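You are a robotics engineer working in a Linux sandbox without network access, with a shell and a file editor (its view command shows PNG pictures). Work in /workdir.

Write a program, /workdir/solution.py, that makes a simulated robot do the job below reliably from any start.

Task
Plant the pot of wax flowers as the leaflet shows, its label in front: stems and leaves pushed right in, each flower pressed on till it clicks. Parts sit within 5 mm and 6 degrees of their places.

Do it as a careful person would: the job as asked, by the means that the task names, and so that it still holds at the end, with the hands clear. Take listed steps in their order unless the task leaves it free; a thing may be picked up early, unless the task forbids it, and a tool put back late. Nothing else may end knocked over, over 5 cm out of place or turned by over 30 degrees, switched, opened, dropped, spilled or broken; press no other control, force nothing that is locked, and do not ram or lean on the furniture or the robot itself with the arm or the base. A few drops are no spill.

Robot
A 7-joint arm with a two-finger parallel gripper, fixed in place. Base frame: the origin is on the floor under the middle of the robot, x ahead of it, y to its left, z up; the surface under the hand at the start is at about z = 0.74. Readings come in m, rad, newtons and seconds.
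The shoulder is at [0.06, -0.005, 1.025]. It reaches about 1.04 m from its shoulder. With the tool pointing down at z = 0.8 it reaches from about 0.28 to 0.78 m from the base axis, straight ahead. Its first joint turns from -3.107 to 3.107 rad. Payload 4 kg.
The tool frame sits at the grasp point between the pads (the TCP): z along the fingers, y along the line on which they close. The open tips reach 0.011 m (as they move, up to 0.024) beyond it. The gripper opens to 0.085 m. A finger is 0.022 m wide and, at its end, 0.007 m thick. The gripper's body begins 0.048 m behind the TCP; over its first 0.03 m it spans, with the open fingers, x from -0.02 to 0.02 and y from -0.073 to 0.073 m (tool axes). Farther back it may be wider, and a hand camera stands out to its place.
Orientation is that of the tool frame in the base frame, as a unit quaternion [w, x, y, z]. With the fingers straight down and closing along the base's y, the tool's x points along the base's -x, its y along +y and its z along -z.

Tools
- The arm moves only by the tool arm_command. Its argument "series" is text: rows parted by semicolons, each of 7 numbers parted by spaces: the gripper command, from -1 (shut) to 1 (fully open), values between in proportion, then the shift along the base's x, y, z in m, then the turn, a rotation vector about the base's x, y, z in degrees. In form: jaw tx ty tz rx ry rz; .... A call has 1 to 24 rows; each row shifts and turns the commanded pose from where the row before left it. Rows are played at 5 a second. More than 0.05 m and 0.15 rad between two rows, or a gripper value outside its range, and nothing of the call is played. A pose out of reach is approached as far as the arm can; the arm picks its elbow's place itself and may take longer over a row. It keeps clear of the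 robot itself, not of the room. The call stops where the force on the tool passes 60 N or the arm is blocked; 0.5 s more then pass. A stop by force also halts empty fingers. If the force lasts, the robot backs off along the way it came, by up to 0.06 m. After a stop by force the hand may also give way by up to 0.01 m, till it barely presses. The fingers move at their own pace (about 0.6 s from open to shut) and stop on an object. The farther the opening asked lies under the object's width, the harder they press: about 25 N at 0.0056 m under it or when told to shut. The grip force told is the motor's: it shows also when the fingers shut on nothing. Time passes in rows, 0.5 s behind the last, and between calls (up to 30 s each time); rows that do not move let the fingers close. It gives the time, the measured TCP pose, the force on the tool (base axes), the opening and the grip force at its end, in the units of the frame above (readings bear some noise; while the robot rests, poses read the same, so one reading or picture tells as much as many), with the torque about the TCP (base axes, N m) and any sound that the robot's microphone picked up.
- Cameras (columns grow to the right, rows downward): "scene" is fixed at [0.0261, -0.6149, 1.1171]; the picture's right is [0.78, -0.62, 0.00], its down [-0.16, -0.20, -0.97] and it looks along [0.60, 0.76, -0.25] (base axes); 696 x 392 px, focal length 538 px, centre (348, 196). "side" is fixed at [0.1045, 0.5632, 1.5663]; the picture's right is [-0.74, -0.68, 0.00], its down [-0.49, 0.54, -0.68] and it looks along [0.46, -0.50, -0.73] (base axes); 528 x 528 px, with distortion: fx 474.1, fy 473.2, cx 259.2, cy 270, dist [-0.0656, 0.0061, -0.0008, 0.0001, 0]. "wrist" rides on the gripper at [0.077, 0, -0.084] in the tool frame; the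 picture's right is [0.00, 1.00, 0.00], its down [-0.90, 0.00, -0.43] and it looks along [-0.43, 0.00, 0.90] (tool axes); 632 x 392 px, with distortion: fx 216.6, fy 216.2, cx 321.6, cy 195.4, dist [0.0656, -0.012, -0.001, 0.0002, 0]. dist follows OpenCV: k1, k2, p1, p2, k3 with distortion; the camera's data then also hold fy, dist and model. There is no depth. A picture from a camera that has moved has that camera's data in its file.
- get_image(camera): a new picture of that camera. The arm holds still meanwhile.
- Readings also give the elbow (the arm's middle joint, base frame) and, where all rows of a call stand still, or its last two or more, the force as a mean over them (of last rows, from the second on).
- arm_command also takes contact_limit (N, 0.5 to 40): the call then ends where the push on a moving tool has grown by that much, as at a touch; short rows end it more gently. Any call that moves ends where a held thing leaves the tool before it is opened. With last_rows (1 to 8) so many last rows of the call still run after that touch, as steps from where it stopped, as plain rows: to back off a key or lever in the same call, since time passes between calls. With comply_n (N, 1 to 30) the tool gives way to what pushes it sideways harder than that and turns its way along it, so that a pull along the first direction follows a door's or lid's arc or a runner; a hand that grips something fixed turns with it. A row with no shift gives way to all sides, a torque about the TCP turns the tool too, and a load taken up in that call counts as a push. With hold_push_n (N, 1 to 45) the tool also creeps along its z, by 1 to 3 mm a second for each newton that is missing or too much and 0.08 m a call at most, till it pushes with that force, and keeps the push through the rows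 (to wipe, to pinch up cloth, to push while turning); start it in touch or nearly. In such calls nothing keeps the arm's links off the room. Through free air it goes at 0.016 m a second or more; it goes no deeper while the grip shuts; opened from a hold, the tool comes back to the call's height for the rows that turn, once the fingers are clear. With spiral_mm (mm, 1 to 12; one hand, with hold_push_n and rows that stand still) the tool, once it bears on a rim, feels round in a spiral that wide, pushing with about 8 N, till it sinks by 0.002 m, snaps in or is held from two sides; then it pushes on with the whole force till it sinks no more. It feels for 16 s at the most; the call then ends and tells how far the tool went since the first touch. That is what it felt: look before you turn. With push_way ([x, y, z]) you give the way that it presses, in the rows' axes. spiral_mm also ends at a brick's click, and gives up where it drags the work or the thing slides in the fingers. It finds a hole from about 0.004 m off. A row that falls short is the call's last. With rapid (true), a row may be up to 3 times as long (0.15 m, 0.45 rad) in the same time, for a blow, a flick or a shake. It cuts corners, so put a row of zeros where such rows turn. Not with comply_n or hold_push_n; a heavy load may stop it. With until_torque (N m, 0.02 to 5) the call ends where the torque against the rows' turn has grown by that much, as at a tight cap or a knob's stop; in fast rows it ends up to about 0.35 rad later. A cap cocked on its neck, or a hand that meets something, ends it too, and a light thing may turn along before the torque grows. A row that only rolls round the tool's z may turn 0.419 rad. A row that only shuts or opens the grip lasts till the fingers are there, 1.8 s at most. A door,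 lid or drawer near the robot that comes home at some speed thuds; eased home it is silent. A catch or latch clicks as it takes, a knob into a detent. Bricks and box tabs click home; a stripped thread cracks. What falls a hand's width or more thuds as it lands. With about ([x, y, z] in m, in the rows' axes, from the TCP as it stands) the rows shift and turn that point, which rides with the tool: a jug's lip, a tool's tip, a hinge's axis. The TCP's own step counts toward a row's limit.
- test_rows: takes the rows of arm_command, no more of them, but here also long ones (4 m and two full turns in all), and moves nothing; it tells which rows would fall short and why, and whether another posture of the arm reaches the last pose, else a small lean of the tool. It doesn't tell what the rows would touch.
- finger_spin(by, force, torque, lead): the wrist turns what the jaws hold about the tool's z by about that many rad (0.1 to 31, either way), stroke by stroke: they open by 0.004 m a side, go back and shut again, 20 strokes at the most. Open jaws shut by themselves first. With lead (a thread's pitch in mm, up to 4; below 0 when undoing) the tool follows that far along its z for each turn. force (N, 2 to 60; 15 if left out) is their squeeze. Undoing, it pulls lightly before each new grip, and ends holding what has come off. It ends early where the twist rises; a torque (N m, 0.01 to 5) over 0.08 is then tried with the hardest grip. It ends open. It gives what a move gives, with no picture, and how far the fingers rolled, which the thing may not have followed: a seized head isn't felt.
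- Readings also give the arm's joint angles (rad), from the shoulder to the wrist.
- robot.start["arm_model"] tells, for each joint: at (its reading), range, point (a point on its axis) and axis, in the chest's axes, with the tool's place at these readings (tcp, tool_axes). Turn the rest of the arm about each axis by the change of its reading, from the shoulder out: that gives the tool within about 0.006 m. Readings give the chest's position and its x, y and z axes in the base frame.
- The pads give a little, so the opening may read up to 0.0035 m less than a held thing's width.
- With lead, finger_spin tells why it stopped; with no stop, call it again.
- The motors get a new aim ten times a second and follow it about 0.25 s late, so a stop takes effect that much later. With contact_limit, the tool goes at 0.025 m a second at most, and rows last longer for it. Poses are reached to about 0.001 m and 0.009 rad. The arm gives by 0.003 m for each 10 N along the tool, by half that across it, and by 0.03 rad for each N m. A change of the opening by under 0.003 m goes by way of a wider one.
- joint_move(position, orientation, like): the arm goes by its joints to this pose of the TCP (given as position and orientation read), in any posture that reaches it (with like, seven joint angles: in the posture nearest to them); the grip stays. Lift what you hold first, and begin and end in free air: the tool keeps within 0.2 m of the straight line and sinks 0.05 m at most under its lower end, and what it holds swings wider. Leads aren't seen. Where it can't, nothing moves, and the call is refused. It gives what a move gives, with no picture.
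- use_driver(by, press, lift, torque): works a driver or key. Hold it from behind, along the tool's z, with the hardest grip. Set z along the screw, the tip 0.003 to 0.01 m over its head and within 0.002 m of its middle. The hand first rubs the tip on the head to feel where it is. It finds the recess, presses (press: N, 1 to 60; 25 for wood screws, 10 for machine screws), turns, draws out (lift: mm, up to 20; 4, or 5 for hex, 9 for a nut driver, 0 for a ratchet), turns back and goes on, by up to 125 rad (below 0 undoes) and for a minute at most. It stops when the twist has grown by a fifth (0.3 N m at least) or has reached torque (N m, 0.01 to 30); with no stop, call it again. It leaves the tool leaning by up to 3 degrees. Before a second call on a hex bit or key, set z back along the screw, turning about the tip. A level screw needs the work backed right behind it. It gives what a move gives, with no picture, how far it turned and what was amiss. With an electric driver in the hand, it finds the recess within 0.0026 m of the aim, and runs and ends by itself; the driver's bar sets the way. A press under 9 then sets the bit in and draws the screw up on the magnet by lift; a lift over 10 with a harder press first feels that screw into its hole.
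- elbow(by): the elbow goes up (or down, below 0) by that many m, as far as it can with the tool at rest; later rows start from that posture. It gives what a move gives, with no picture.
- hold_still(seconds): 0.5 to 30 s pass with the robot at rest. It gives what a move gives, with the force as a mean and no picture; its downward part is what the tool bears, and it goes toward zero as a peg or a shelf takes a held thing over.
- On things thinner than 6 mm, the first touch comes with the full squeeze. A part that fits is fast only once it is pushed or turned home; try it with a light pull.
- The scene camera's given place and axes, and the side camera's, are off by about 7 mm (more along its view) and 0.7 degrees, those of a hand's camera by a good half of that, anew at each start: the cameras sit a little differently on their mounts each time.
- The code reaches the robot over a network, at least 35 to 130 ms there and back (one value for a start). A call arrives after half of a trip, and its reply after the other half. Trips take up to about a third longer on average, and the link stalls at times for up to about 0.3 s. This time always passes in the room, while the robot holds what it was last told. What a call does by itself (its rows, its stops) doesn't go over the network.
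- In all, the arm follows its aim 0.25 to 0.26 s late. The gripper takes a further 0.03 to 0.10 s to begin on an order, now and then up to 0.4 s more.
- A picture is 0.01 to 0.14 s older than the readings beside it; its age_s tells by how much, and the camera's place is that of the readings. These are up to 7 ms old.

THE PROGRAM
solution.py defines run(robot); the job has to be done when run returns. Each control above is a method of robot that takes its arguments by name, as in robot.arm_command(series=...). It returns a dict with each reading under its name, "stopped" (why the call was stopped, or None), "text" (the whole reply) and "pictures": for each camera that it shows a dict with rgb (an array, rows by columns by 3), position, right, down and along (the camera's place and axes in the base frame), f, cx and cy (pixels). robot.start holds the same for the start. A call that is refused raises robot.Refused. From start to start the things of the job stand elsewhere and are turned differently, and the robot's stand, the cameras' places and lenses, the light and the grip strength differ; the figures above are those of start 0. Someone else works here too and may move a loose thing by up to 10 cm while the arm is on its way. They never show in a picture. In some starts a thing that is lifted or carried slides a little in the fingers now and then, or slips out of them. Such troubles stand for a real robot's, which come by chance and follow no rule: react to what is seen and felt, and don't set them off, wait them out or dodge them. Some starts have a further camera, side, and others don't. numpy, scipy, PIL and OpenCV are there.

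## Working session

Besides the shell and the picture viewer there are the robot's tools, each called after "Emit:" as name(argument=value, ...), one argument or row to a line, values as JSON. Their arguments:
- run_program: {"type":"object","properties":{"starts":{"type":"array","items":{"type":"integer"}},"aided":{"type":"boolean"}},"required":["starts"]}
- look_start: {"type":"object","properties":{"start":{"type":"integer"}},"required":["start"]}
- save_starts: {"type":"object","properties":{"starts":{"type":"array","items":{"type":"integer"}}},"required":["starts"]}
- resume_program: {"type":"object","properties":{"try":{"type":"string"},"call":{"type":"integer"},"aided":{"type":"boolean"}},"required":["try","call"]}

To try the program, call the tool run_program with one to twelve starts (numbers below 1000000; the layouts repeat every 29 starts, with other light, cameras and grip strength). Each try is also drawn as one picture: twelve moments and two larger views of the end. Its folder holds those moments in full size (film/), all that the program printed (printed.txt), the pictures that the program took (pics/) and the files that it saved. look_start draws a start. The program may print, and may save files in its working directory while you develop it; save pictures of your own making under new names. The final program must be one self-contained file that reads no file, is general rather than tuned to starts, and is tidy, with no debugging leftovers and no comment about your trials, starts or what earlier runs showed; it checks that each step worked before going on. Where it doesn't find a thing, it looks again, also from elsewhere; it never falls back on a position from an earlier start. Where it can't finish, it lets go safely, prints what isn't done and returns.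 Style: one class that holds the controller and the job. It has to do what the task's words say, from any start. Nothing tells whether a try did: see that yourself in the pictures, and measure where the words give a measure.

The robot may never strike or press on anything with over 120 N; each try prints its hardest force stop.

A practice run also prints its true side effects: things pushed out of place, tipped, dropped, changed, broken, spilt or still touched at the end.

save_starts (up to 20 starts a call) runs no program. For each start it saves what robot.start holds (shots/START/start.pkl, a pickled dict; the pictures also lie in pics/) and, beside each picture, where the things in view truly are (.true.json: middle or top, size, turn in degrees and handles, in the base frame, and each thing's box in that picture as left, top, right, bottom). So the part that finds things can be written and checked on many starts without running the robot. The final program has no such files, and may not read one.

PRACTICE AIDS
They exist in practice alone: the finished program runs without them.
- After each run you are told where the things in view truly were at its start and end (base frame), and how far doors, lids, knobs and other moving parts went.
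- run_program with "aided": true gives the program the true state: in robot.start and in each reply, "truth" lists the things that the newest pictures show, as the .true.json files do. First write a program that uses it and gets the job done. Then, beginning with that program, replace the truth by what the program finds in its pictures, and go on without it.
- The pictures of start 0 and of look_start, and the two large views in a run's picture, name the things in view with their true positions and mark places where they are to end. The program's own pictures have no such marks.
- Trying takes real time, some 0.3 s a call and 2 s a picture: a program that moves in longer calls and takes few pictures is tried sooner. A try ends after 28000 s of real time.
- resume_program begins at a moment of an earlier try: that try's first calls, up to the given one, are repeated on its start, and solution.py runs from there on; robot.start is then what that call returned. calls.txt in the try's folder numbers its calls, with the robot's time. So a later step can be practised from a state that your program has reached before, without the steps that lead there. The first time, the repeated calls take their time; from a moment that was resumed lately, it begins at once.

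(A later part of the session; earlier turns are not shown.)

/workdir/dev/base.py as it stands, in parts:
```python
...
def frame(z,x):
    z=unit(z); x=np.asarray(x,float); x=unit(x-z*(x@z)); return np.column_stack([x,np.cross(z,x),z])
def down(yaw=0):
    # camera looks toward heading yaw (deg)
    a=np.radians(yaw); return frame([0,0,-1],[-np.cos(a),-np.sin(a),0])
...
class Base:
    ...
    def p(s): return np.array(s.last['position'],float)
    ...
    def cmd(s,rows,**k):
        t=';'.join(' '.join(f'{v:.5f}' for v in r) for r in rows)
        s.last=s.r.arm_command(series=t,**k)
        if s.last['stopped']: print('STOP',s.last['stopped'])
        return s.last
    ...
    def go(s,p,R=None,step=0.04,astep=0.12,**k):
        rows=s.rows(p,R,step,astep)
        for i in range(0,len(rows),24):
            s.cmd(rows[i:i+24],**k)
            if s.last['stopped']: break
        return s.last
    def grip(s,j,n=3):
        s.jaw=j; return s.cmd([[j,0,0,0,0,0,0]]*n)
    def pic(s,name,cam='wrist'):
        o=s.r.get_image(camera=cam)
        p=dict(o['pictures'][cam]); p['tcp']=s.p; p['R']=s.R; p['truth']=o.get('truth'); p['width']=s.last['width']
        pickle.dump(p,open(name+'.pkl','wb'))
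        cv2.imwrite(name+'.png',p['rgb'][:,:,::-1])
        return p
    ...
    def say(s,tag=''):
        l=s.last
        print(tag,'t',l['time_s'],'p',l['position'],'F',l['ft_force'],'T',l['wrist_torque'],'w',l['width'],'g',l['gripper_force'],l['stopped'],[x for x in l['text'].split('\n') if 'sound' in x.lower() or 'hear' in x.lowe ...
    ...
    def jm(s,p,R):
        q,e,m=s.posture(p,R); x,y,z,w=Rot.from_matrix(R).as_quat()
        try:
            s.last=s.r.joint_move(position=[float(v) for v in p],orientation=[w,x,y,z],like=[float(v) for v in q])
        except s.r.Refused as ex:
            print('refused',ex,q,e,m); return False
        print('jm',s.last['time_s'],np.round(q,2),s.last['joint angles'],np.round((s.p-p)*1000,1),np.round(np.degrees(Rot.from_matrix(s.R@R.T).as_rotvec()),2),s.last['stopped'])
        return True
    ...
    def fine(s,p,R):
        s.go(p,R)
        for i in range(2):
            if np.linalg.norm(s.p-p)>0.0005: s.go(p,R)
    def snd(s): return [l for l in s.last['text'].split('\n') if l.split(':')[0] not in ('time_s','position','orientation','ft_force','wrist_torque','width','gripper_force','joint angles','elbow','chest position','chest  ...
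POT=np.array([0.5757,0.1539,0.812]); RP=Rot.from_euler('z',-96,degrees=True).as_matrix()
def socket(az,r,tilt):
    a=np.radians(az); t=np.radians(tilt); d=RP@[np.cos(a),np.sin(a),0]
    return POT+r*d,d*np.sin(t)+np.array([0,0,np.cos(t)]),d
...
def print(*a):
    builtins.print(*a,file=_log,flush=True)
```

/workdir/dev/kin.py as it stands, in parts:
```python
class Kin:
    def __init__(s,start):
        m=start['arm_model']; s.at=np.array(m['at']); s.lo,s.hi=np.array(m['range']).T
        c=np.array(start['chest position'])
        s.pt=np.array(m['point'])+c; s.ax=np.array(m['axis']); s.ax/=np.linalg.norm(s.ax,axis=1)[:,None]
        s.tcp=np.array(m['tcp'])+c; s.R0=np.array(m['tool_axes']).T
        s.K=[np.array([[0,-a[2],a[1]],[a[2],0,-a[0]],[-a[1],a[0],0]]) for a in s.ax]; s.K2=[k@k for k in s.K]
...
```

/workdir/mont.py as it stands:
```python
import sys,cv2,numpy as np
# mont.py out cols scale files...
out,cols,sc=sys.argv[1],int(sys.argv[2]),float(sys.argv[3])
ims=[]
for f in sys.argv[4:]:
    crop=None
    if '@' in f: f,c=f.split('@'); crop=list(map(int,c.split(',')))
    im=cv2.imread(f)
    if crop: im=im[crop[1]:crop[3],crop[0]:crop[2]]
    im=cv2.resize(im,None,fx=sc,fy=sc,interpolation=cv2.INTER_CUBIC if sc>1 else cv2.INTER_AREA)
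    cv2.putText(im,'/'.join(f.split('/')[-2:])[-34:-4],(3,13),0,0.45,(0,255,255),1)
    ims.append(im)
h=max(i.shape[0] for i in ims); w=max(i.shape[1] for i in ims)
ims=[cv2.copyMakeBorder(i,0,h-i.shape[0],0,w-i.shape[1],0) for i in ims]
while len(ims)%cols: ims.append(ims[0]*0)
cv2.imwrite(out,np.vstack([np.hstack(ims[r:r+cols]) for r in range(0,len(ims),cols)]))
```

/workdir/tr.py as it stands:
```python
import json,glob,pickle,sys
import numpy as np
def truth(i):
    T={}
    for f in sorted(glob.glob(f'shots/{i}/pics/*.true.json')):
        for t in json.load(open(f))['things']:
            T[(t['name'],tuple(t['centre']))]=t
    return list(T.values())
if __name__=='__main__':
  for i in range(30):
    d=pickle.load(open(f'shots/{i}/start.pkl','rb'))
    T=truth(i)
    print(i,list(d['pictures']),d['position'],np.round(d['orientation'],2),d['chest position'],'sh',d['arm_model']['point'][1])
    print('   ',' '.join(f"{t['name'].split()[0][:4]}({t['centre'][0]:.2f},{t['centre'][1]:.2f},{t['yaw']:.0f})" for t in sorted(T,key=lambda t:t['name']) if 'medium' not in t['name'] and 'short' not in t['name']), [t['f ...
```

View /workdir/start0/pics/000_side.png

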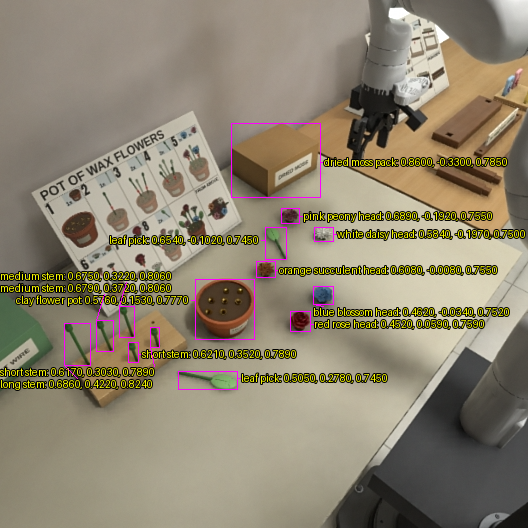

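View /workdir/start0/pics/000_scene.png

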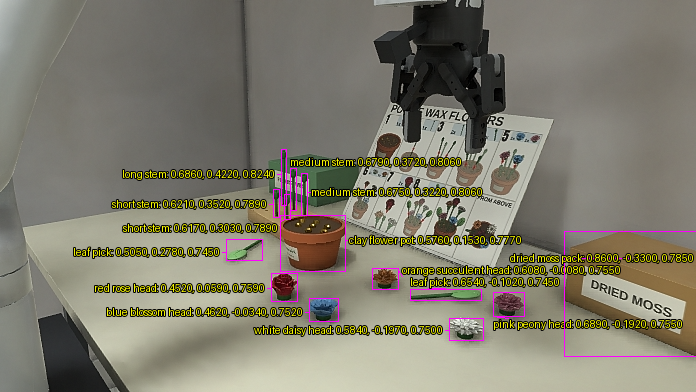

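```bash
cd /workdir; python tr.py | cut -c1-400 | head -60; ls runs/004_start0 runs/011_start0; cat shots/0/pics/000_side.true.json | head -c 2500
```

```text
0 ['scene', 'wrist', 'side'] [0.5029, -0.2055, 1.0248] [0. 0. 1. 0.] [-0.0, -0.0001, 1.0247] sh [0.0598, -0.0054, 0.0]
    blue(0.46,-0.03,-27) clay(0.58,0.15,-96) drie(0.86,-0.33,-95) leaf(0.65,-0.10,61) leaf(0.51,0.28,-61) long(0.69,0.42,-95) oran(0.61,-0.01,-24) pink(0.69,-0.19,-148) red(0.45,0.06,-106) whit(0.58,-0.20,113) [[0.74, 0.815]] 14
1 ['scene', 'wrist', 'side'] [0.3352, 0.3435, 1.041] [0. 0. 1. 0.] [0.0001, -0.0001, 1.0249] sh [0.0641, -0.0034, 0.0]
    blue(0.40,-0.05,-127) clay(0.50,0.16,-93) leaf(0.46,0.38,-85) leaf(0.73,0.24,143) long(0.64,0.42,-90) oran(0.69,-0.09,-62) pink(0.71,0.13,127) red(0.64,-0.18,-68) stem(0.61,0.34,-90) whit(0.48,0.01,12) [[0.74, 0.815]] 14
2 ['scene', 'wrist', 'side'] [0.5122, 0.0674, 1.0091] [0. 0. 1. 0.] [0.0001, -0.0001, 1.0248] sh [0.0578, -0.0049, 0.0]
    blue(0.70,-0.27,38) clay(0.67,0.15,6) flow(0.87,0.11,-90) leaf(0.70,0.35,68) leaf(0.49,0.01,-146) long(0.56,0.46,-82) oran(0.59,-0.18,28) pink(0.59,-0.00,98) red(0.60,-0.08,139) stem(0.54,0.38,-82) whit(0.68,0.03,106) [[0.74, 0.815], [0.74, 1.005]] 15
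3 ['scene', 'wrist', 'side'] [0.4326, 0.2251, 1.0845] [0. 0. 1. 0.] [-0.0001, -0.0, 1.0248] sh [0.0614, -0.0052, 0.0]
    blue(0.75,-0.17,-106) clay(0.62,0.03,-100) leaf(0.71,0.25,150) leaf(0.48,0.33,155) long(0.64,0.42,-90) oran(0.34,-0.14,102) pink(0.62,-0.15,-119) red(0.66,-0.26,-166) stem(0.61,0.34,-90) whit(0.71,0.19,-44) [[0.74, 0.815]] 14
4 ['scene', 'wrist', 'side'] [0.4392, 0.3098, 1.0767] [0. 0. 1. 0.] [-0.0001, 0.0001, 1.0248] sh [0.0632, -0.0043, 0.0]
    blue(0.70,-0.04,-6) clay(0.60,-0.09,-90) leaf(0.48,-0.10,15) leaf(0.73,0.17,-77) long(0.57,0.27,-75) oran(0.57,-0.41,-15) pink(0.55,-0.52,90) red(0.69,-0.29,22) stem(0.56,0.18,-75) whit(0.59,-0.27,61) [[0.74, 0.815]] 14
5 ['scene', 'wrist', 'side'] [0.4641, -0.0923, 1.1004] [0. 0. 1. 0.] [0.0, -0.0002, 1.025] sh [0.061, -0.0053, 0.0]
    blue(0.58,-0.24,120) clay(0.62,0.13,-68) leaf(0.43,0.21,-140) leaf(0.81,0.37,-79) long(0.59,0.46,-98) oran(0.62,-0.15,94) pink(0.40,-0.15,-179) red(0.69,-0.06,131) whit(0.56,-0.04,24) [[0.74, 0.815]] 13
6 ['scene', 'wrist', 'side'] [0.4209, 0.3163, 1.0864] [0. 0. 1. 0.] [-0.0001, -0.0, 1.0248] sh [0.0634, -0.0042, 0.0]
    blue(0.51,-0.33,-135) clay(0.59,-0.12,90) leaf(0.80,0.19,96) leaf(0.69,-0.04,-53) long(0.67,0.21,-74) oran(0.54,-0.24,-167) pink(0.46,-0.20,11) red(0.46,-0.09,-170) stem(0.66,0.13,-74) whit(0.70,-0.38,-151) [[0.74, 0.815]] 14
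7 ['scene', 'wrist', 'side'] [0.522, 0.0601, 1.0203] [0. 0. 1. 0.] [0.0, 0.0001, 1.0246] sh [0.0577, -0.0049, 0.0]
    blue(0.53,-0.05,85) clay(0.57,0.11,-115) flow(0.87,0.11,-90) leaf(0.63,0.54,-89) leaf(0.73,0.35,4) long(0.56,0.41,-70) oran(0.53,-0.24,-48) pink(0.71,0.01,165) red(0.72,-0.19,-110) stem(0.56,0.33,-70) whit(0.70,-0.10,125) [[0.74, 0.815], [0.74, 1.005]] 15
8 ['scene', 'wrist', 'side'] [0.4562, 0.0576, 1.085] [0. 0. 1. 0.] [0.0001, 0.0, 1.0248] sh [0.057, -0.0044, 0.0]
    blue(0.46,0.06,63) clay(0.60,-0.06,-171) leaf(0.76,0.16,15) leaf(0.42,-0.12,144) long(0.60,0.23,-93) oran(0.52,-0.47,-87) pink(0.56,-0.56,138) red(0.70,-0.34,-131) stem(0.57,0.16,-93) whit(0.59,-0.28,132) [[0.74, 0.815]] 14
9 ['scene', 'wrist', 'side'] [0.4519, 0.0853, 1.1135] [0. 0. 1. 0.] [0.0002, 0.0001, 1.0246] sh [0.0572, -0.0046, 0.0]
    blue(0.45,-0.28,-122) clay(0.65,-0.21,-7) leaf(0.73,-0.05,13) leaf(0.55,-0.16,-4) long(0.58,0.11,-73) oran(0.59,-0.41,-138) pink(0.77,-0.45,-80) red(0.44,-0.46,-126) stem(0.57,0.02,-73) whit(0.74,-0.35,81) [[0.74, 0.815]] 14
10 ['scene', 'wrist', 'side'] [0.4734, -0.1901, 1.0211] [0. 0. 1. 0.] [0.0002, 0.0001, 1.0251] sh [0.0602, -0.0054, 0.0]
    blue(0.80,-0.24,-56) clay(0.71,0.12,14) leaf(0.68,0.28,134) leaf(0.52,0.06,89) long(0.59,0.45,-67) oran(0.76,-0.10,177) pink(0.55,-0.30,68) red(0.67,-0.16,-28) whit(0.72,-0.01,-146) [[0.74, 0.815]] 13
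11 ['scene', 'wrist', 'side'] [0.4599, -0.0035, 1.1026] [0. 0. 1. 0.] [0.0, -0.0, 1.0248] sh [0.0561, -0.0037, 0.0]
    blue(0.47,-0.04,162) clay(0.65,0.01,-90) leaf(0.53,0.13,-24) leaf(0.70,0.11,-90) long(0.72,0.34,-85) oran(0.51,-0.30,-115) pink(0.47,-0.20,-95) red(0.66,-0.34,14) whit(0.65,-0.16,-32) [[0.74, 0.815]] 13
12 ['scene', 'wrist', 'side'] [0.4719, 0.2697, 1.01] [0. 0. 1. 0.] [-0.0002, 0.0002, 1.0248] sh [0.0621, -0.0049, 0.0]
    blue(0.71,0.13,76) clay(0.60,0.14,-178) leaf(0.43,0.32,-173) leaf(0.58,0.52,57) long(0.64,0.42,-90) oran(0.45,0.10,167) pink(0.66,0.01,18) red(0.71,-0.12,33) stem(0.61,0.34,-90) whit(0.43,-0.23,-125) [[0.74, 0.815]] 14
13 ['scene', 'wrist', 'side'] [0.1946, 0.4114, 1.067] [0. 0. 1. 0.] [-0.0002, -0.0001, 1.0248] sh [0.0651, -0.0017, 0.0]
    blue(0.56,0.05,160) clay(0.63,0.23,10) leaf(0.67,0.37,-72) leaf(0.70,0.53,-20) long(0.55,0.50,-92) oran(0.66,-0.02,59) pink(0.43,-0.15,-136) red(0.57,-0.10,-45) whit(0.45,0.21,-7) [[0.74, 0.815]] 13
14 ['scene', 'wrist', 'side'] [0.3993, -0.292, 1.0063] [0. 0. 1. 0.] [-0.0001, 0.0, 1.0249] sh [0.0571, -0.0045, 0.0]
    blue(0.56,-0.28,-156) clay(0.62,-0.13,-115) leaf(0.72,0.27,-2) leaf(0.54,-0.02,-34) long(0.61,0.25,-103) oran(0.67,-0.46,140) pink(0.38,-0.34,-113) red(0.47,-0.10,-174) whit(0.66,-0.36,-122) [[0.74, 0.815]] 13
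15 ['scene', 'wrist', 'side'] [0.4392, -0.2169, 1.0663] [0. 0. 1. 0.] [-0.0002, -0.0, 1.0249] sh [0.0594, -0.0053, 0.0]
    blue(0.59,-0.14,49) clay(0.60,0.10,-79) leaf(0.64,0.15,-130) leaf(0.48,0.04,-171) long(0.69,0.38,-121) oran(0.65,-0.29,9) pink(0.47,-0.13,173) red(0.68,-0.16,-115) whit(0.62,-0.01,33) [[0.74, 0.815]] 13
16 ['scene', 'wrist', 'side'] [0.3374, 0.3128, 1.0937] [0. 0. 1. 0.] [-0.0001, -0.0, 1.0249] sh [0.064, -0.0036, 0.0]
    blue(0.44,-0.29,-39) clay(0.62,0.15,14) leaf(0.59,-0.06,-57) leaf(0.48,0.18,-134) long(0.61,0.45,-106) oran(0.34,-0.01,125) pink(0.46,0.04,-113) red(0.56,-0.19,30) stem(0.56,0.38,-106) whit(0.72,-0.09,-85) [[0.74, 0.815]] 14
17 ['scene', 'wrist', 'side'] [0.5252, 0.1399, 1.0857] [0. 0. 1. 0.] [0.0, 0.0, 1.0247] sh [0.0593, -0.0053, 0.0]
    blue(0.72,-0.02,59) clay(0.63,0.12,-70) flow(0.87,0.23,-90) leaf(0.71,0.31,-174) leaf(0.45,0.14,172) long(0.62,0.49,-110) oran(0.44,-0.25,-22) pink(0.47,-0.07,-76) red(0.78,-0.09,149) stem(0.56,0.43,-110) whit(0.55,-0.12,9) [[0.74, 0.815], [0.74, 1.005]] 15
18 ['scene', 'wrist', 'side'] [0.4277, 0.1689, 1.0733] [0. 0. 1. 0.] [0.0001, -0.0003, 1.0249] sh [0.06, -0.0054, 0.0]
    blue(0.53,-0.42,-50) clay(0.64,-0.19,-178) leaf(0.63,0.14,-85) leaf(0.53,-0.10,177) long(0.69,0.07,-90) oran(0.70,-0.61,-74) pink(0.51,-0.31,-33) red(0.64,-0.31,-84) stem(0.66,-0.01,-90) whit(0.52,-0.53,-86) [[0.74, 0.815]] 14
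19 ['scene', 'wrist', 'side'] [0.3629, 0.2826, 1.0489] [0. 0. 1. 0.] [-0.0, 0.0001, 1.0248] sh [0.0632, -0.0043, 0.0]
    blue(0.47,-0.07,31) clay(0.61,0.07,87) leaf(0.73,0.17,20) leaf(0.41,0.15,23) long(0.59,0.35,-71) oran(0.39,-0.06,4) pink(0.66,-0.20,170) red(0.61,-0.28,114) stem(0.58,0.27,-71) whit(0.58,-0.06,9) [[0.74, 0.815]] 14
20 ['scene', 'wrist', 'side'] [0.3496, 0.2987, 1.069] [0. 0. 1. 0.] [0.0, 0.0001, 1.0249] sh [0.0637, -0.0039, 0.0]
    blue(0.59,-0.23,-24) clay(0.62,0.04,-170) leaf(0.73,-0.13,-41) leaf(0.50,0.15,-149) long(0.69,0.33,-87) oran(0.57,-0.12,136) pink(0.50,-0.24,-132) red(0.65,-0.13,-4) stem(0.66,0.25,-87) whit(0.44,-0.34,29) [[0.74, 0.815]] 14
21 ['scene', 'wrist', 'side'] [0.4639, -0.0193, 1.045] [0. 0. 1. 0.] [0.0, 0.0001, 1.0248] sh [0.0644, 0.003, 0.0]
    blue(0.71,0.07,176) clay(0.60,0.06,-175) leaf(0.50,0.34,-41) leaf(0.47,0.14,-146) long(0.66,0.40,-122) oran(0.58,0.19,-17) pink(0.71,-0.08,144) red(0.49,-0.26,-71) whit(0.59,-0.07,-50) [[0.74, 0.815]] 13
22 ['scene', 'wrist', 'side'] [0.3006, 0.3482, 1.0235] [0. 0. 1. 0.] [-0.0001, 0.0001, 1.025] sh [0.0643, -0.0032, 0.0]
    blue(0.57,0.04,9) clay(0.56,0.20,-171) leaf(0.67,0.48,143) leaf(0.66,0.56,57) long(0.60,0.47,-91) oran(0.44,0.01,-120) pink(0.59,-0.12,-148) red(0.51,-0.17,-86) stem(0.57,0.39,-91) whit(0.66,0.04,89) [[0.74, 0.815]] 14
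23 ['scene', 'wrist', 'side'] [0.423, 0.1801, 1.024] [0. 0. 1. 0.] [-0.0002, -0.0, 1.0249] sh [0.0598, -0.0054, 0.0]
    blue(0.62,-0.13,28) clay(0.64,0.01,-104) leaf(0.41,0.13,112) leaf(0.60,0.32,-157) long(0.72,0.29,-99) oran(0.52,-0.09,176) pink(0.65,-0.30,84) red(0.66,-0.38,154) stem(0.68,0.22,-99) whit(0.43,0.04,-14) [[0.74, 0.815]] 14
24 ['scene', 'wrist', 'side'] [-0.0594, -0.3714, 1.0466] [0. 0. 1. 0.] [0.0001, 0.0001, 1.0248] sh [0.0549, 0.0016, 0.0]
    blue(0.12,-0.50,138) clay(0.35,-0.56,51) leaf(0.36,-0.33,-6) leaf(0.58,-0.50,-41) long(0.61,-0.37,-135) oran(0.21,-0.46,-31) pink(0.03,-0.77,127) red(0.10,-0.67,-97) whit(0.22,-0.82,-38) [[0.74, 0.815]] 13
25 ['scene', 'wrist', 'side'] [0.4434, -0.0852, 1.0679] [0. 0. 1. 0.] [-0.0, -0.0001, 1.0249] sh [0.0619, -0.005, 0.0]
    blue(0.46,-0.22,-23) clay(0.61,-0.04,-90) leaf(0.75,-0.02,135) leaf(0.71,0.20,-149) long(0.61,0.26,-89) oran(0.70,-0.38,3) pink(0.51,-0.30,78) red(0.40,-0.06,-92) stem(0.59,0.18,-89) whit(0.61,-0.24,82) [[0.74, 0.815]] 14
26 ['scene', 'wrist', 'side'] [0.4233, 0.1793, 1.0105] [0. 0. 1. 0.] [-0.0, 0.0001, 1.0248] sh [0.0598, -0.0054, 0.0]
    blue(0.50,-0.15,-44) clay(0.65,0.07,-91) leaf(0.76,0.23,175) leaf(0.65,0.49,-145) long(0.64,0.34,-96) oran(0.51,0.05,51) pink(0.70,-0.29,12) red(0.72,-0.08,155) stem(0.60,0.26,-96) whit(0.59,-0.09,-167) [[0.74, 0.815]] 14
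27 ['scene', 'wrist', 'side'] [0.4217, 0.1096, 1.012] [0. 0. 1. 0.] [0.0, -0.0002, 1.0248] sh [0.0579, -0.005, 0.0]
    blue(0.40,-0.02,176) clay(0.61,0.04,-94) leaf(0.49,0.17,113) leaf(0.48,0.30,-44) long(0.71,0.36,-85) oran(0.68,-0.16,-83) pink(0.48,-0.16,-88) red(0.56,-0.31,-175) stem(0.69,0.28,-85) whit(0.61,-0.08,85) [[0.74, 0.815]] 14
28 ['scene', 'wrist', 'side'] [0.4184, -0.1943, 1.1091] [0. 0. 1. 0.] [-0.0001, 0.0002, 1.0249] sh [0.0597, -0.0054, 0.0]
    blue(0.50,0.13,-19) clay(0.68,0.10,-179) leaf(0.43,0.31,159) leaf(0.70,0.50,-126) long(0.56,0.37,-86) oran(0.61,-0.24,-109) pink(0.53,0.00,-104) red(0.80,-0.15,-97) whit(0.40,-0.04,113) [[0.74, 0.815]] 13
29 ['scene', 'wrist', 'side'] [0.4925, -0.2292, 1.0306] [0. 0. 1. 0.] [0.0, 0.0001, 1.0248] sh [0.0594, -0.0053, 0.0]
    blue(0.46,-0.03,-27) clay(0.58,0.15,-96) leaf(0.65,-0.10,61) leaf(0.51,0.28,-61) long(0.69,0.42,-95) oran(0.61,-0.01,-24) pink(0.69,-0.19,-148) red(0.45,0.06,-106) whit(0.58,-0.20,113) [[0.74, 0.815]] 13
runs/004_start0:
blue.pkl
blue.png
calls.txt
film
film.png
leaf.pkl
leaf.png
leafa0.pkl
leafa0.png
leafa1.pkl
leafa1.png
leafa2.pkl
leafa2.png
leafa3.pkl
leafa3.png
leafb0.pkl
leafb0.png
leafb1.pkl
leafb1.png
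orange.pkl
orange.png
pics
pink.pkl
pink.png
pot0.pkl
pot0.png
pot1.pkl
pot1.png
pot2.pkl
pot2.png
pot3.pkl
pot3.png
printed.txt
red.pkl
red.png
solution.py
stems.pkl
stems.png
stems2.pkl
stems2.png
white.pkl
white.png

runs/011_start0:
a2.pkl
a2.png
a3.pkl
a3.png
a4.pkl
a4.png
calls.txt
film
film.png
l0.pkl
l0.png
l1.pkl
l1.png
l2.pkl
l2.png
l3.pkl
l3.png
l3s.pkl
l3s.png
l4.pkl
l4.png
l5.pkl
l5.png
l6.pkl
l6.png
l7.pkl
l7.png
l8.pkl
l8.png
l9.pkl
l9.png
log.txt
m0.pkl
m0.png
m1.pkl
m1.png
m2.pkl
m2.png
m3.pkl
m3.png
m3s.pkl
m3s.png
pics
printed.txt
solution.py
{"time_s": 0.0, "things": [{"name": "clay flower pot", "centre": [0.576, 0.153, 0.777], "size": [0.12, 0.117, 0.075], "yaw": -96.0, "tilt": 0, "foot_top_z": [0.74, 0.815], "box": [195, 279, 254, 339]}, {"name": "short stem", "centre": [0.621, 0.352, 0.789], "size": [0.013, 0.013, 0.086], "yaw": -95.0, "tilt": 0, "foot_top_z": [0.746, 0.832], "box": [128, 342, 138, 362]}, {"name": "short stem", "centre": [0.617, 0.303, 0.789], "size": [0.013, 0.013, 0.086], "yaw": -95.0, "tilt": 0, "foot_top_z": [0.746, 0.832], "box": [150, 327, 159, 347]}, {"name": "medium stem", "centre": [0.679, 0.372, 0.806], "size": [0.013, 0.013, 0.121], "yaw": -95.0, "tilt": 0, "foot_top_z": [0.746, 0.867], "box": [96, 320, 113, 351]}, {"name": "medium stem", "centre": [0.675, 0.322, 0.806], "size": [0.013, 0.013, 0.121], "yaw": -95.0, "tilt": 0, "foot_top_z": [0.746, 0.867], "box": [119, 306, 134, 337]}, {"name": "long stem", "centre": [0.686, 0.422, 0.824], "size": [0.013, 0.013, 0.156], "yaw": -95.0, "tilt": 1, "foot_top_z": [0.746, 0.902], "box": [64, 323, 90, 365]}, {"name": "leaf pick", "centre": [0.654, -0.102, 0.745], "size": [0.032, 0.01, 0.118], "yaw": 61.0, "tilt": 90, "foot_top_z": [0.74, 0.75], "box": [265, 227, 286, 259]}, {"name":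 "leaf pick", "centre": [0.505, 0.278, 0.745], "size": [0.032, 0.01, 0.118], "yaw": -61.0, "tilt": 90, "foot_top_z": [0.74, 0.75], "box": [178, 371, 237, 389]}, {"name": "pink peony head", "centre": [0.689, -0.192, 0.755], "size": [0.046, 0.045, 0.03], "yaw": -148.0, "tilt": 0, "foot_top_z": [0.74, 0.77], "box": [281, 208, 299, 223]}, {"name": "blue blossom head", "centre": [0.462, -0.034, 0.752], "size": [0.044, 0.045, 0.024], "yaw": -27.0, "tilt": 0, "foot_top_z": [0.74, 0.764], "box": [313, 286, 333, 304]}, {"name": "orange succulent head", "centre": [0.608, -0.008, 0.755], "size": [0.045, 0.044, 0.03], "yaw": -24.0, "tilt": 0, "foot_top_z": [0.74, 0.77], "box": [256, 261, 275, 277]}, {"name": "white daisy head", "centre": [0.584, -0.197, 0.75], "size": [0.047, 0.047, 0.02], "yaw": 113.0, "tilt": 0, "foot_top_z": [0.74, 0.76], "box": [314, 227, 333, 241]}, {"name": "red rose head", "centre": [0.452, 0.059, 0.759], "size": [0.042, 0.041, 0.039], "yaw": -106.0, "tilt": 0, "foot_top_z": [0.74, 0.779], "box": [290, 311, 310, 331]}, {"name": "dried moss pack", "centre": [0.86, -0.33, 0.785], "size": [0.2, 0.15, 0.09], "yaw": -95.0, "tilt": 0, "foot_top_z": [0.74, 0.83], "box": [231, 123, 320, 197]}]}
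```

```bash
cd /workdir; python mont.py pics/a.png 1 2.4 runs/004_start0/leafa1.png; python mont.py pics/b.png 2 1.2 runs/011_start0/{l0,l1,l2,l3}.png; cat runs/011_start0/log.txt; cat runs/011_start0/calls.txt | head -48 | tr '\n' ';'
```

```text
jm 2.7 [ 0.52  1.   -0.02  0.6  -0.15  1.27 -2.6 ] [0.531, 1.0, 0.007, 0.595, -0.161, 1.279, -2.599] [-0.3  1.1 -0.6] [-0.29  0.04 -0.14] None
grip t 6.9 p [0.6842, 0.4192, 0.9007] F [-0.1, 0.1, 0.3] T [0.01, 0.01, -0.03] w 0.0128 g 24.7 None []
lift t 8.4 p [0.6847, 0.4186, 0.9406] F [0.4, -0.1, 0.7] T [-0.01, -0.04, -0.02] w 0.0128 g 24.7 None []
STOP stopped in row 9: the force on the tool changed by as much as was asked; the commanded pose now lies on the row's line, as far along as the tool got
in t 18.3 p [0.5715, 0.1511, 0.9365] F [1.6, -0.3, 0.8] T [-0.04, -0.12, 0.0] w 0.0128 g 24.9 stopped in row 9: the force on the tool changed by as much as was asked; the commanded pose now lies on the row's line, as far along as the tool got []
[ -1.93605109  -0.33000632 -30.19374476]
jm 29.9 [ 0.78  0.26  0.23  2.23  0.   -0.12 -0.08] [0.777, 0.257, 0.227, 2.231, 0.065, -0.127, -0.143] [ 0.3  0.  -0. ] [0.36 0.02 0.11] None
STOP stopped in row 7: the force on the tool changed by as much as was asked; the commanded pose now lies on the row's line, as far along as the tool got
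touch t 35.5 p [0.4994, 0.2741, 0.7647] F [0.0, -1.9, 0.5] T [0.02, 0.02, -0.01] w 0.0208 g 0.1 stopped in row 7: the force on the tool changed by as much as was asked; the commanded pose now lies on the row's line, as far along as the tool got []
[-0.18401529 -0.89787065 -0.04873734]
grip t 36.5 p [0.4994, 0.2742, 0.7647] F [0.7, 0.2, -0.3] T [0.0, 0.02, -0.03] w 0.006 g 23.1 None []
up t 38.0 p [0.5019, 0.274, 0.9167] F [0.2, -0.1, 0.2] T [-0.02, -0.01, -0.01] w 0.006 g 23.2 None []
[ 5.33700688e-03 -6.93619395e-05 -9.99985756e-01]
jm 47.4 [ 0.81  0.59 -0.15  1.76  1.36  0.59  1.29] [0.81, 0.59, -0.15, 1.758, 1.353, 0.59, 1.293] [ 0.1 -0.   0.2] [ 0.12  0.17 -0.13] None
[-0.1  0.1  0.2] [-0.1, -0.4, -0.1] [-0.02, -0.02, 0.0]
[-0.2 -0.  -0.1] [-0.2, 0.3, 3.9] [-0.01, -0.05, 0.02]
[ 0.7 -0.1 -0.1] [-0.9, -0.5, 7.5] [0.03, -0.09, 0.01]
open t 56.5 p [0.6045, 0.3985, 0.8374] F [-0.5, 0.2, -0.6] T [0.01, 0.0, 0.02] w 0.0259 g 0.1 None []
jm 69.4 [ 0.62  1.14  0.01  0.31 -0.01  1.7  -2.01] [0.613, 1.143, -0.012, 0.298, 0.01, 1.702, -2.012] [0.5 0.  0. ] [0.07 0.09 0.14] None
grip t 76.4 p [0.6258, 0.4021, 0.8514] F [0.4, -0.5, 0.6] T [0.01, 0.01, -0.02] w 0.0 g 20.2 None []
lift t 77.9 p [0.6257, 0.4021, 0.8895] F [-0.1, -0.3, -0.9] T [0.02, 0.01, -0.02] w 0.0 g 20.4 None []
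jm 88.6 [0.64 1.   0.05 0.64 0.29 1.79 0.88] [0.627, 0.993, 0.005, 0.644, 0.326, 1.791, 0.869] [-0.1 -0.2  0.3] [ 0.04 -0.08  0.03] None
in t 93.8 p [0.5828, 0.2269, 0.8735] F [0.4, 0.1, 0.2] T [0.0, -0.01, 0.0] w 0.0 g 20.1 None []
[ 2.46342588 -0.29148175 36.41708412]
[{'name': 'clay flower pot', 'centre': [0.576, 0.153, 0.777], 'size': [0.12, 0.117, 0.075], 'yaw': -96.0, 'tilt': 0, 'foot_top_z': [0.74, 0.815]}, {'name': 'short stem', 'centre': [0.621, 0.352, 0.789], 'size': [0.013, 0.013, 0.086], 'yaw': -95.0, 'tilt': 0, 'foot_top_z': [0.746, 0.832]}, {'name': 'short stem', 'centre': [0.617, 0.303, 0.789], 'size': [0.013, 0.013, 0.086], 'yaw': -95.0, 'tilt': 0, 'foot_top_z': [0.746, 0.832]}, {'name': 'medium stem', 'centre': [0.679, 0.372, 0.806], 'size': [0.013, 0.013, 0.121], 'yaw': -95.0, 'tilt': 0, 'foot_top_z': [0.746, 0.867]}, {'name': 'medium stem', 'centre': [0.675, 0.322, 0.806], 'size': [0.013, 0.013, 0.121], 'yaw': -95.0, 'tilt': 0, 'foot_top_z': [0.746, 0.867]}, {'name': 'long stem', 'centre': [0.576, 0.153, 0.86], 'size': [0.013, 0.013, 0.156], 'yaw': -105.0, 'tilt': 0, 'foot_top_z': [0.782, 0.938]}, {'name': 'leaf pick', 'centre': [0.654, -0.102, 0.745], 'size': [0.032, 0.01, 0.118], 'yaw': 61.0, 'tilt': 90, 'foot_top_z': [0.74, 0.75]}, {'name': 'leaf pick', 'centre': [0.77, 0.439, 0.745], 'size': [0.032, 0.01, 0.118], 'yaw': -8.0, 'tilt': 90, 'foot_top_z': [0.74, 0.75]}, {'name': 'pink peony head', 'centre': [0.689, -0.192, 0.755], 'size': [0.046, 0.045, 0.03], 'yaw': -148.0, 'tilt': 0, 'foot_top_z': [0.74, 0.77]}, {'name': 'blue blossom head', 'centre': [0.462, -0.034, 0.752], 'size': [0.044, 0.045, 0.024], 'yaw': -27.0, 'tilt': 0, 'foot_top_z': [0.74, 0.764]}, {'name': 'orange succulent head', 'centre': [0.608, -0.008, 0.755], 'size': [0.045, 0.044, 0.03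], 'yaw': -24.0, 'tilt': 0, 'foot_top_z': [0.74, 0.77]}, {'name': 'white daisy head', 'centre': [0.584, -0.197, 0.75], 'size': [0.047, 0.047, 0.02], 'yaw': 113.0, 'tilt': 0, 'foot_top_z': [0.74, 0.76]}, {'name': 'red rose head', 'centre': [0.452, 0.059, 0.759], 'size': [0.042, 0.041, 0.039], 'yaw': -106.0, 'tilt': 0, 'foot_top_z': [0.74, 0.779]}, {'name': 'stem holder', 'centre': [0.649, 0.35, 0.756], 'size': [0.2, 0.105, 0.032], 'yaw': -95.0, 'tilt': 0, 'foot_top_z': [0.74, 0.772]}, {'name': 'flower pot leaflet', 'centre': [0.869, 0.11, 0.873], 'size': [0.42, 0.193, 0.265], 'yaw': -90.0, 'tilt': 0, 'foot_top_z': [0.74, 1.005]}, {'name': 'florist wire pack', 'centre': [0.86, 0.55, 0.785], 'size': [0.2, 0.15, 0.09], 'yaw': -85.0, 'tilt': 0, 'foot_top_z': [0.74, 0.83]}]
1 2.7 s joint_move;2 4.2 s arm_command;3 5.1 s arm_command;4 5.9 s arm_command;5 6.9 s arm_command;6 7.0 s get_image;7 8.4 s arm_command;8 9.6 s arm_command;9 10.7 s hold_still;10 10.8 s get_image;11 13.0 s arm_command;12 13.8 s arm_command;13 14.6 s arm_command;14 15.4 s arm_command;15 15.5 s get_image;16 18.3 s arm_command;17 19.3 s arm_command;18 20.3 s arm_command;19 21.7 s arm_command;20 29.9 s joint_move;21 31.5 s arm_command;22 32.3 s arm_command;23 33.1 s arm_command;24 33.2 s get_image;25 35.5 s arm_command;26 36.5 s arm_command;27 36.5 s get_image;28 38.0 s arm_command;29 38.1 s get_image;30 47.4 s joint_move;31 48.6 s arm_command;32 49.5 s arm_command;33 50.2 s arm_command;34 51.1 s arm_command;35 51.2 s get_image;36 51.3 s get_image;37 52.5 s arm_command;38 53.7 s arm_command;39 54.9 s arm_command;40 55.0 s get_image;41 56.5 s arm_command;42 56.6 s get_image;43 57.6 s arm_command;44 58.8 s arm_command;45 58.9 s get_image;46 69.4 s joint_move;47 70.7 s arm_command;48 71.5 s arm_command;
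```

View /workdir/pics/a.png

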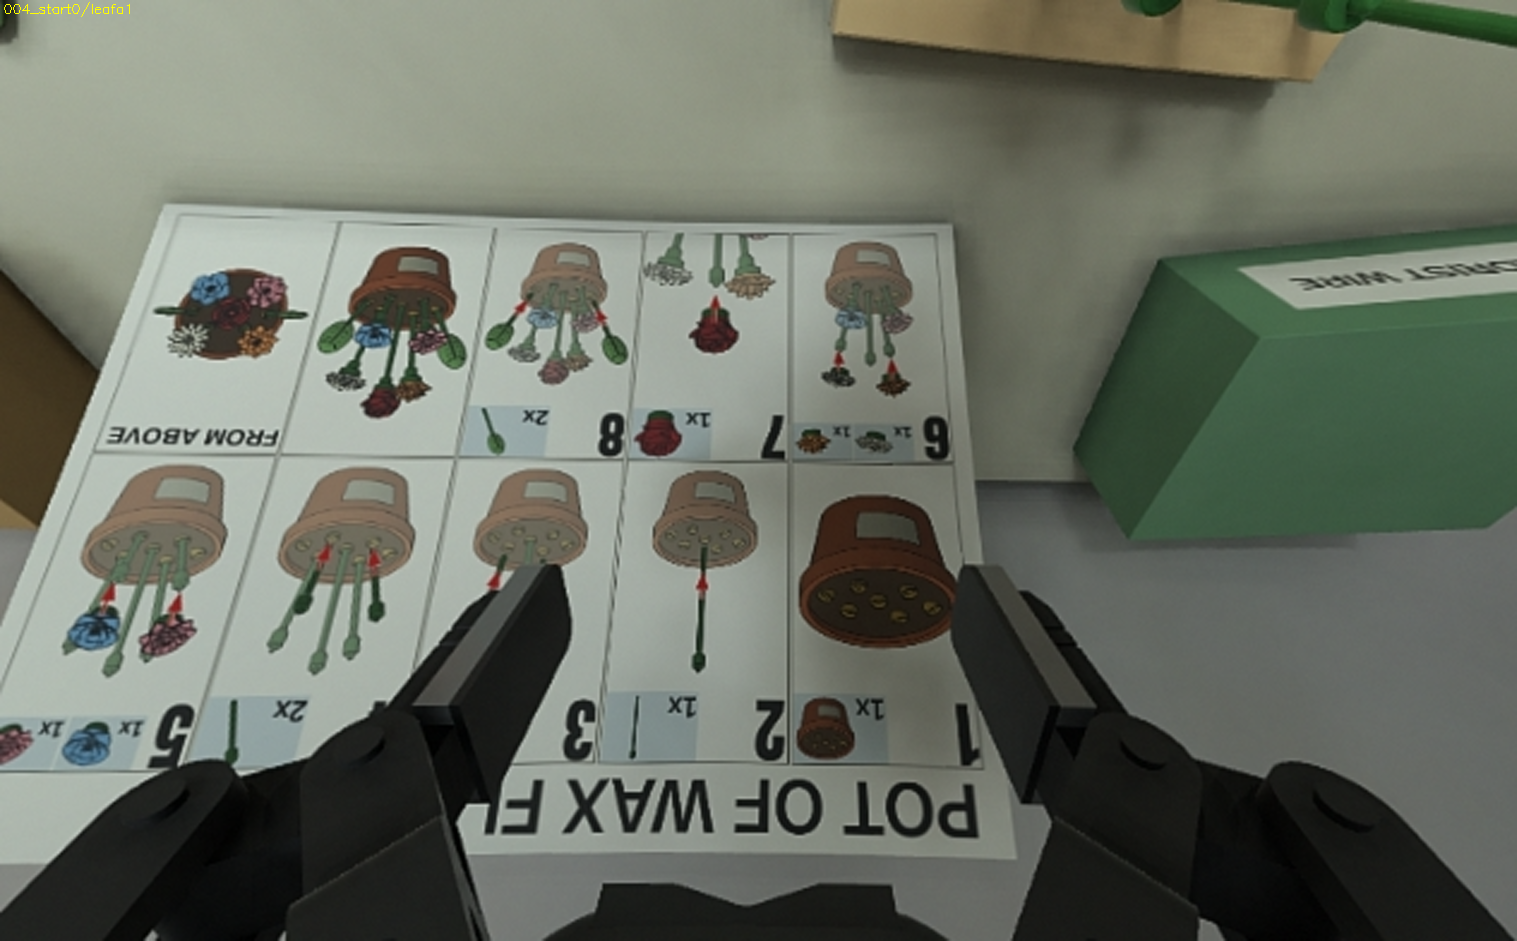

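View /workdir/pics/b.png

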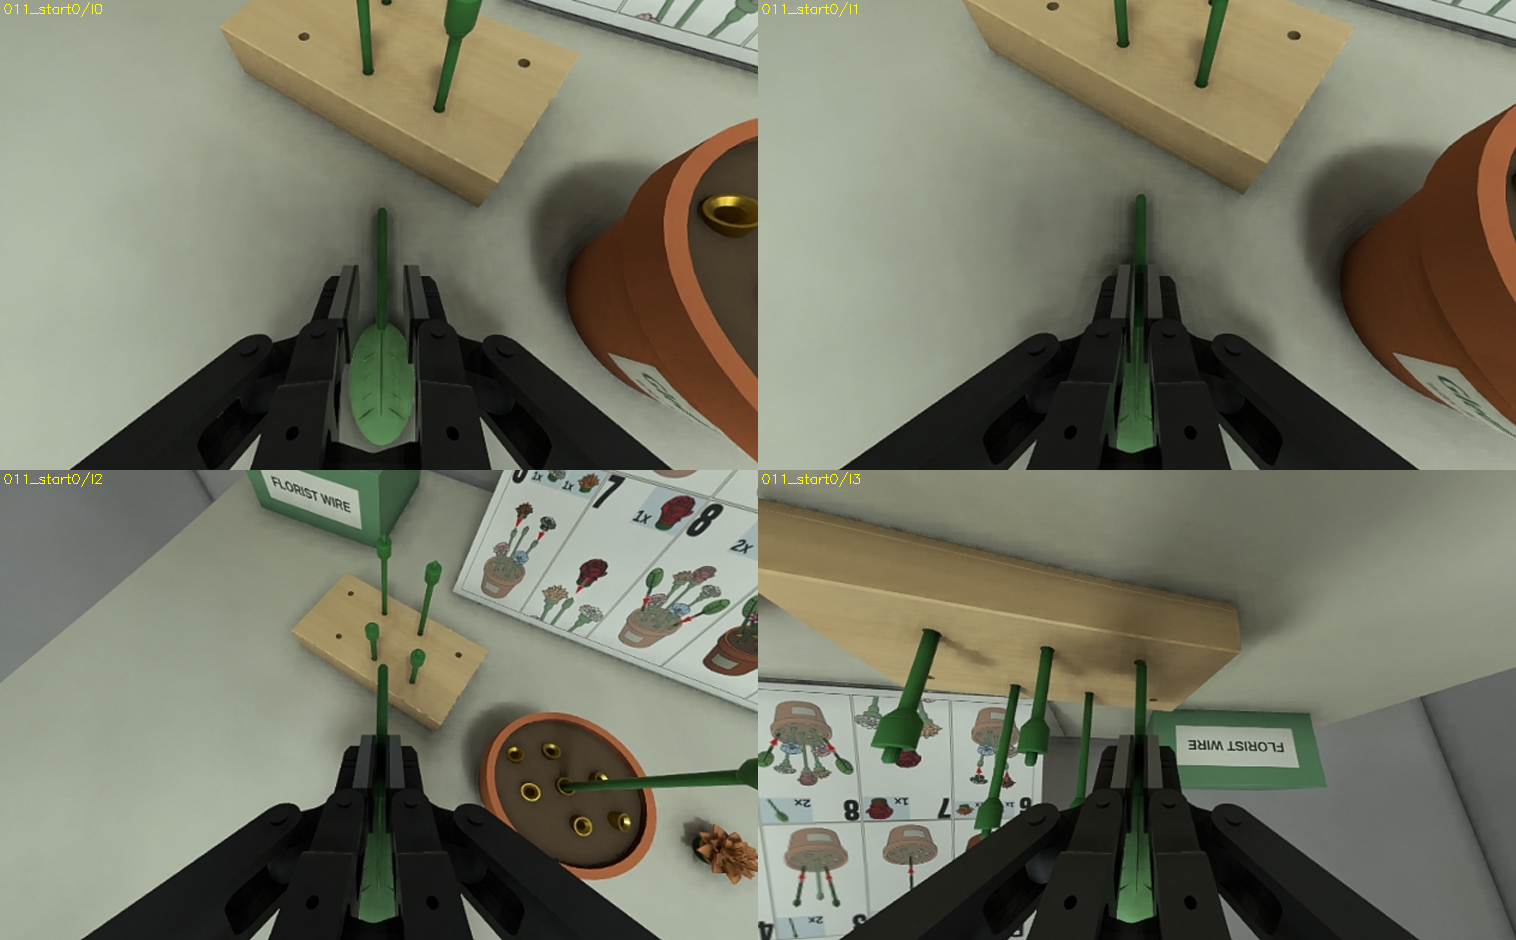

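```bash
cd /workdir; cat > dev/e8.py <<'EOF'
def lean(h,t):
    return down(h)@Rot.from_euler('y',-t,degrees=True).as_matrix()
def lf(s,tag):
    o=s.r.get_image(camera='wrist'); print(tag,[t for t in o['truth'] if ('leaf pick' in t['name'] and t['centre'][1]>0) or 'holder' in t['name']])
def run(robot):
    s=Base(robot); s.jaw=-1; s.last=robot.hold_still(seconds=0.5); s.k=Kin(robot.start) if 'arm_model' in robot.start else None
    R=s.R; p0=s.p; lf(s,'a')
    s.cmd([[s.jaw,0,0,0,0,0,0]]*3,hold_push_n=6,spiral_mm=5,push_way=[0,0,-1]); s.say('spiral'); print(s.snd(),(s.p-p0)*1000); lf(s,'b'); s.pic('l4')
    s.go(np.r_[s.p[:2],p0[2]-0.026],step=0.005,contact_limit=5); s.say('in'); print((s.p-p0)*1000); lf(s,'c')
    s.grip(-0.4,1); s.say('open'); s.pic('l5'); s.go(s.p-R[:,2]*0.05); s.go(s.p+[0,0,0.08]); s.pic('l6'); lf(s,'d')
    R=lean(100,0); bl=np.array([0.6255,0.402,0.746+0.093]); g=bl-R@[0,0,0.012]; s.jaw=-0.2
    s.jm(g+[0,0,0.08],R); s.fine(g+[0,0,0.05],R); s.pic('l7'); s.fine(g,R); s.pic('l8'); s.grip(-1,1); s.say('grip'); s.pic('l9'); off=s.R.T@(bl-s.p); lf(s,'e')
    s.go(g+[0,0,0.04],R,step=0.01); s.say('lift'); lf(s,'f'); s.go(g+[-0.05,-0.05,0.15],R); s.pic('m0')
    m,a,d=socket(180,0.042,25); R=frame(-a,d); g=m+a*0.093-R@off
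    s.jm(g+a*0.05,R); s.fine(g+a*0.005,R); s.pic('m1'); lf(s,'g'); s.go(g-a*0.036,R,step=0.005,contact_limit=6); s.say('in'); print(R.T@(s.p-g)*1000); s.pic('m2')
    s.grip(-0.4,1); s.go(s.p+a*0.06); s.pic('m3'); s.pic('m3s','side'); lf(s,'h')
EOF
python - <<'EOF'
import pickle
d=pickle.load(open('/workdir/shots/0/start.pkl','rb'))
open('/workdir/dev/am0.py','w').write('START0='+repr({k:d[k] for k in ('arm_model','chest position')})+'\n')
EOF
sed -i "s/s.k=Kin(robot.start) if 'arm_model' in robot.start else None/s.k=Kin(START0)/" dev/e8.py
cat dev/kin.py dev/base.py dev/am0.py dev/e8.py > solution.py
```

```text
(no output)
```

Emit:
resume_program(
  try="011_start0",
  call=36,
  aided=true,
)

```text
start 0: the program ran to its end; ended at 114 s after 42 calls; force stops 0; side effects: none; picture: runs/012_start0/film.png
truly, at the start (base frame, m): clay flower pot middle [0.576, 0.153, 0.777], turned -96.0 degrees; short stem middle [0.621, 0.352, 0.789], turned -95.0 degrees; short stem middle [0.617, 0.303, 0.789], turned -95.0 degrees; medium stem middle [0.679, 0.372, 0.806], turned -95.0 degrees; medium stem middle [0.675, 0.322, 0.806], turned -95.0 degrees; long stem middle [0.686, 0.422, 0.824], turned -95.0 degrees; leaf pick middle [0.654, -0.102, 0.745], turned 61.0 degrees; leaf pick middle [0.505, 0.278, 0.745], turned -61.0 degrees; pink peony head middle [0.689, -0.192, 0.755], turned -148.0 degrees; blue blossom head middle [0.462, -0.034, 0.752], turned -27.0 degrees; orange succulent head middle [0.608, -0.008, 0.755], turned -24.0 degrees; white daisy head middle [0.584, -0.197, 0.75], turned 113.0 degrees; red rose head middle [0.452, 0.059, 0.759], turned -106.0 degrees; dried moss pack middle [0.86, -0.33, 0.785], turned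 -95.0 degrees
truly, at the end (base frame, m): clay flower pot middle [0.576, 0.153, 0.777], turned -96.0 degrees; short stem middle [0.621, 0.352, 0.789], turned -95.0 degrees; short stem middle [0.617, 0.303, 0.789], turned -95.0 degrees; medium stem middle [0.679, 0.372, 0.806], turned -95.0 degrees; medium stem middle [0.675, 0.322, 0.806], turned -95.0 degrees; long stem middle [0.576, 0.153, 0.86], turned -105.0 degrees; leaf pick middle [0.654, -0.102, 0.745], turned 61.0 degrees; leaf pick middle [0.732, 0.33, 0.745], turned -23.0 degrees; pink peony head middle [0.689, -0.192, 0.755], turned -148.0 degrees; blue blossom head middle [0.462, -0.034, 0.752], turned -27.0 degrees; orange succulent head middle [0.608, -0.008, 0.755], turned -24.0 degrees; white daisy head middle [0.584, -0.197, 0.75], turned 113.0 degrees; red rose head middle [0.452, 0.059, 0.759], turned -106.0 degrees; stem holder middle [0.649, 0.35, 0.756], turned -95.0 degrees; flower pot leaflet middle [0.869, 0.11, 0.873], turned -90.0 degrees; florist wire pack middle [0.86, 0.55, 0.785], turned -85.0 degrees
```

```bash
cd /workdir; cut -c1-420 runs/012_start0/log.txt | head -12;  python mont.py pics/b.png 3 2 runs/011_start0/l3.png@220,100,420,300 runs/012_start0/l4.png@220,100,420,300 runs/012_start0/l5.png@220,100,420,300
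```

```text
a [{'name': 'leaf pick', 'centre': [0.623, 0.402, 0.834], 'size': [0.032, 0.01, 0.118], 'yaw': 98.0, 'tilt': 2, 'foot_top_z': [0.775, 0.894]}, {'name': 'stem holder', 'centre': [0.649, 0.35, 0.756], 'size': [0.2, 0.105, 0.032], 'yaw': -95.0, 'tilt': 0, 'foot_top_z': [0.74, 0.772]}]
spiral t 69.9 p [0.6092, 0.3984, 0.8341] F [0.3, 0.7, 4.2] T [0.1, -0.13, 0.04] w 0.006 g 23.2 None []
['mean force: [0.24, 0.02, 5.6]', 'the tool went since the first touch: [0.0045, -0.0012, -0.0033]'] [ 5.6 -0.5 -7.2]
b [{'name': 'leaf pick', 'centre': [0.63, 0.402, 0.83], 'size': [0.032, 0.01, 0.118], 'yaw': 106.0, 'tilt': 8, 'foot_top_z': [0.771, 0.89]}, {'name': 'stem holder', 'centre': [0.649, 0.35, 0.756], 'size': [0.2, 0.105, 0.032], 'yaw': -95.0, 'tilt': 0, 'foot_top_z': [0.74, 0.772]}]
STOP stopped in row 3: the force on the tool changed by as much as was asked; the commanded pose now lies on the row's line, as far along as the tool got
in t 71.3 p [0.6102, 0.3987, 0.8335] F [-0.7, 0.3, -0.3] T [0.0, 0.0, -0.03] w 0.006 g 23.5 stopped in row 3: the force on the tool changed by as much as was asked; the commanded pose now lies on the row's line, as far along as the tool got []
[ 6.6 -0.2 -7.8]
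c [{'name': 'leaf pick', 'centre': [0.632, 0.402, 0.83], 'size': [0.032, 0.01, 0.118], 'yaw': 107.0, 'tilt': 11, 'foot_top_z': [0.771, 0.89]}, {'name': 'stem holder', 'centre': [0.649, 0.35, 0.756], 'size': [0.2, 0.105, 0.032], 'yaw': -95.0, 'tilt': 0, 'foot_top_z': [0.74, 0.772]}]
open t 72.4 p [0.6106, 0.3982, 0.8334] F [-0.2, 0.7, 0.3] T [0.0, 0.01, 0.01] w 0.0262 g 0.1 None ['heard: thud']
d [{'name': 'leaf pick', 'centre': [0.732, 0.33, 0.745], 'size': [0.032, 0.01, 0.118], 'yaw': -23.0, 'tilt': 90, 'foot_top_z': [0.74, 0.75]}, {'name': 'stem holder', 'centre': [0.649, 0.35, 0.756], 'size': [0.2, 0.105, 0.032], 'yaw': -95.0, 'tilt': 0, 'foot_top_z': [0.74, 0.772]}]
jm 85.4 [ 0.62  1.14  0.01  0.31 -0.01  1.7  -2.01] [0.614, 1.136, -0.01, 0.311, 0.009, 1.691, -2.016] [0.4 0.2 0.3] [ 0.09 -0.07 -0.18] None
grip t 92.5 p [0.6251, 0.4021, 0.8511] F [-0.1, 0.0, -1.2] T [0.03, -0.01, 0.0] w 0.0 g 20.1 None []
```

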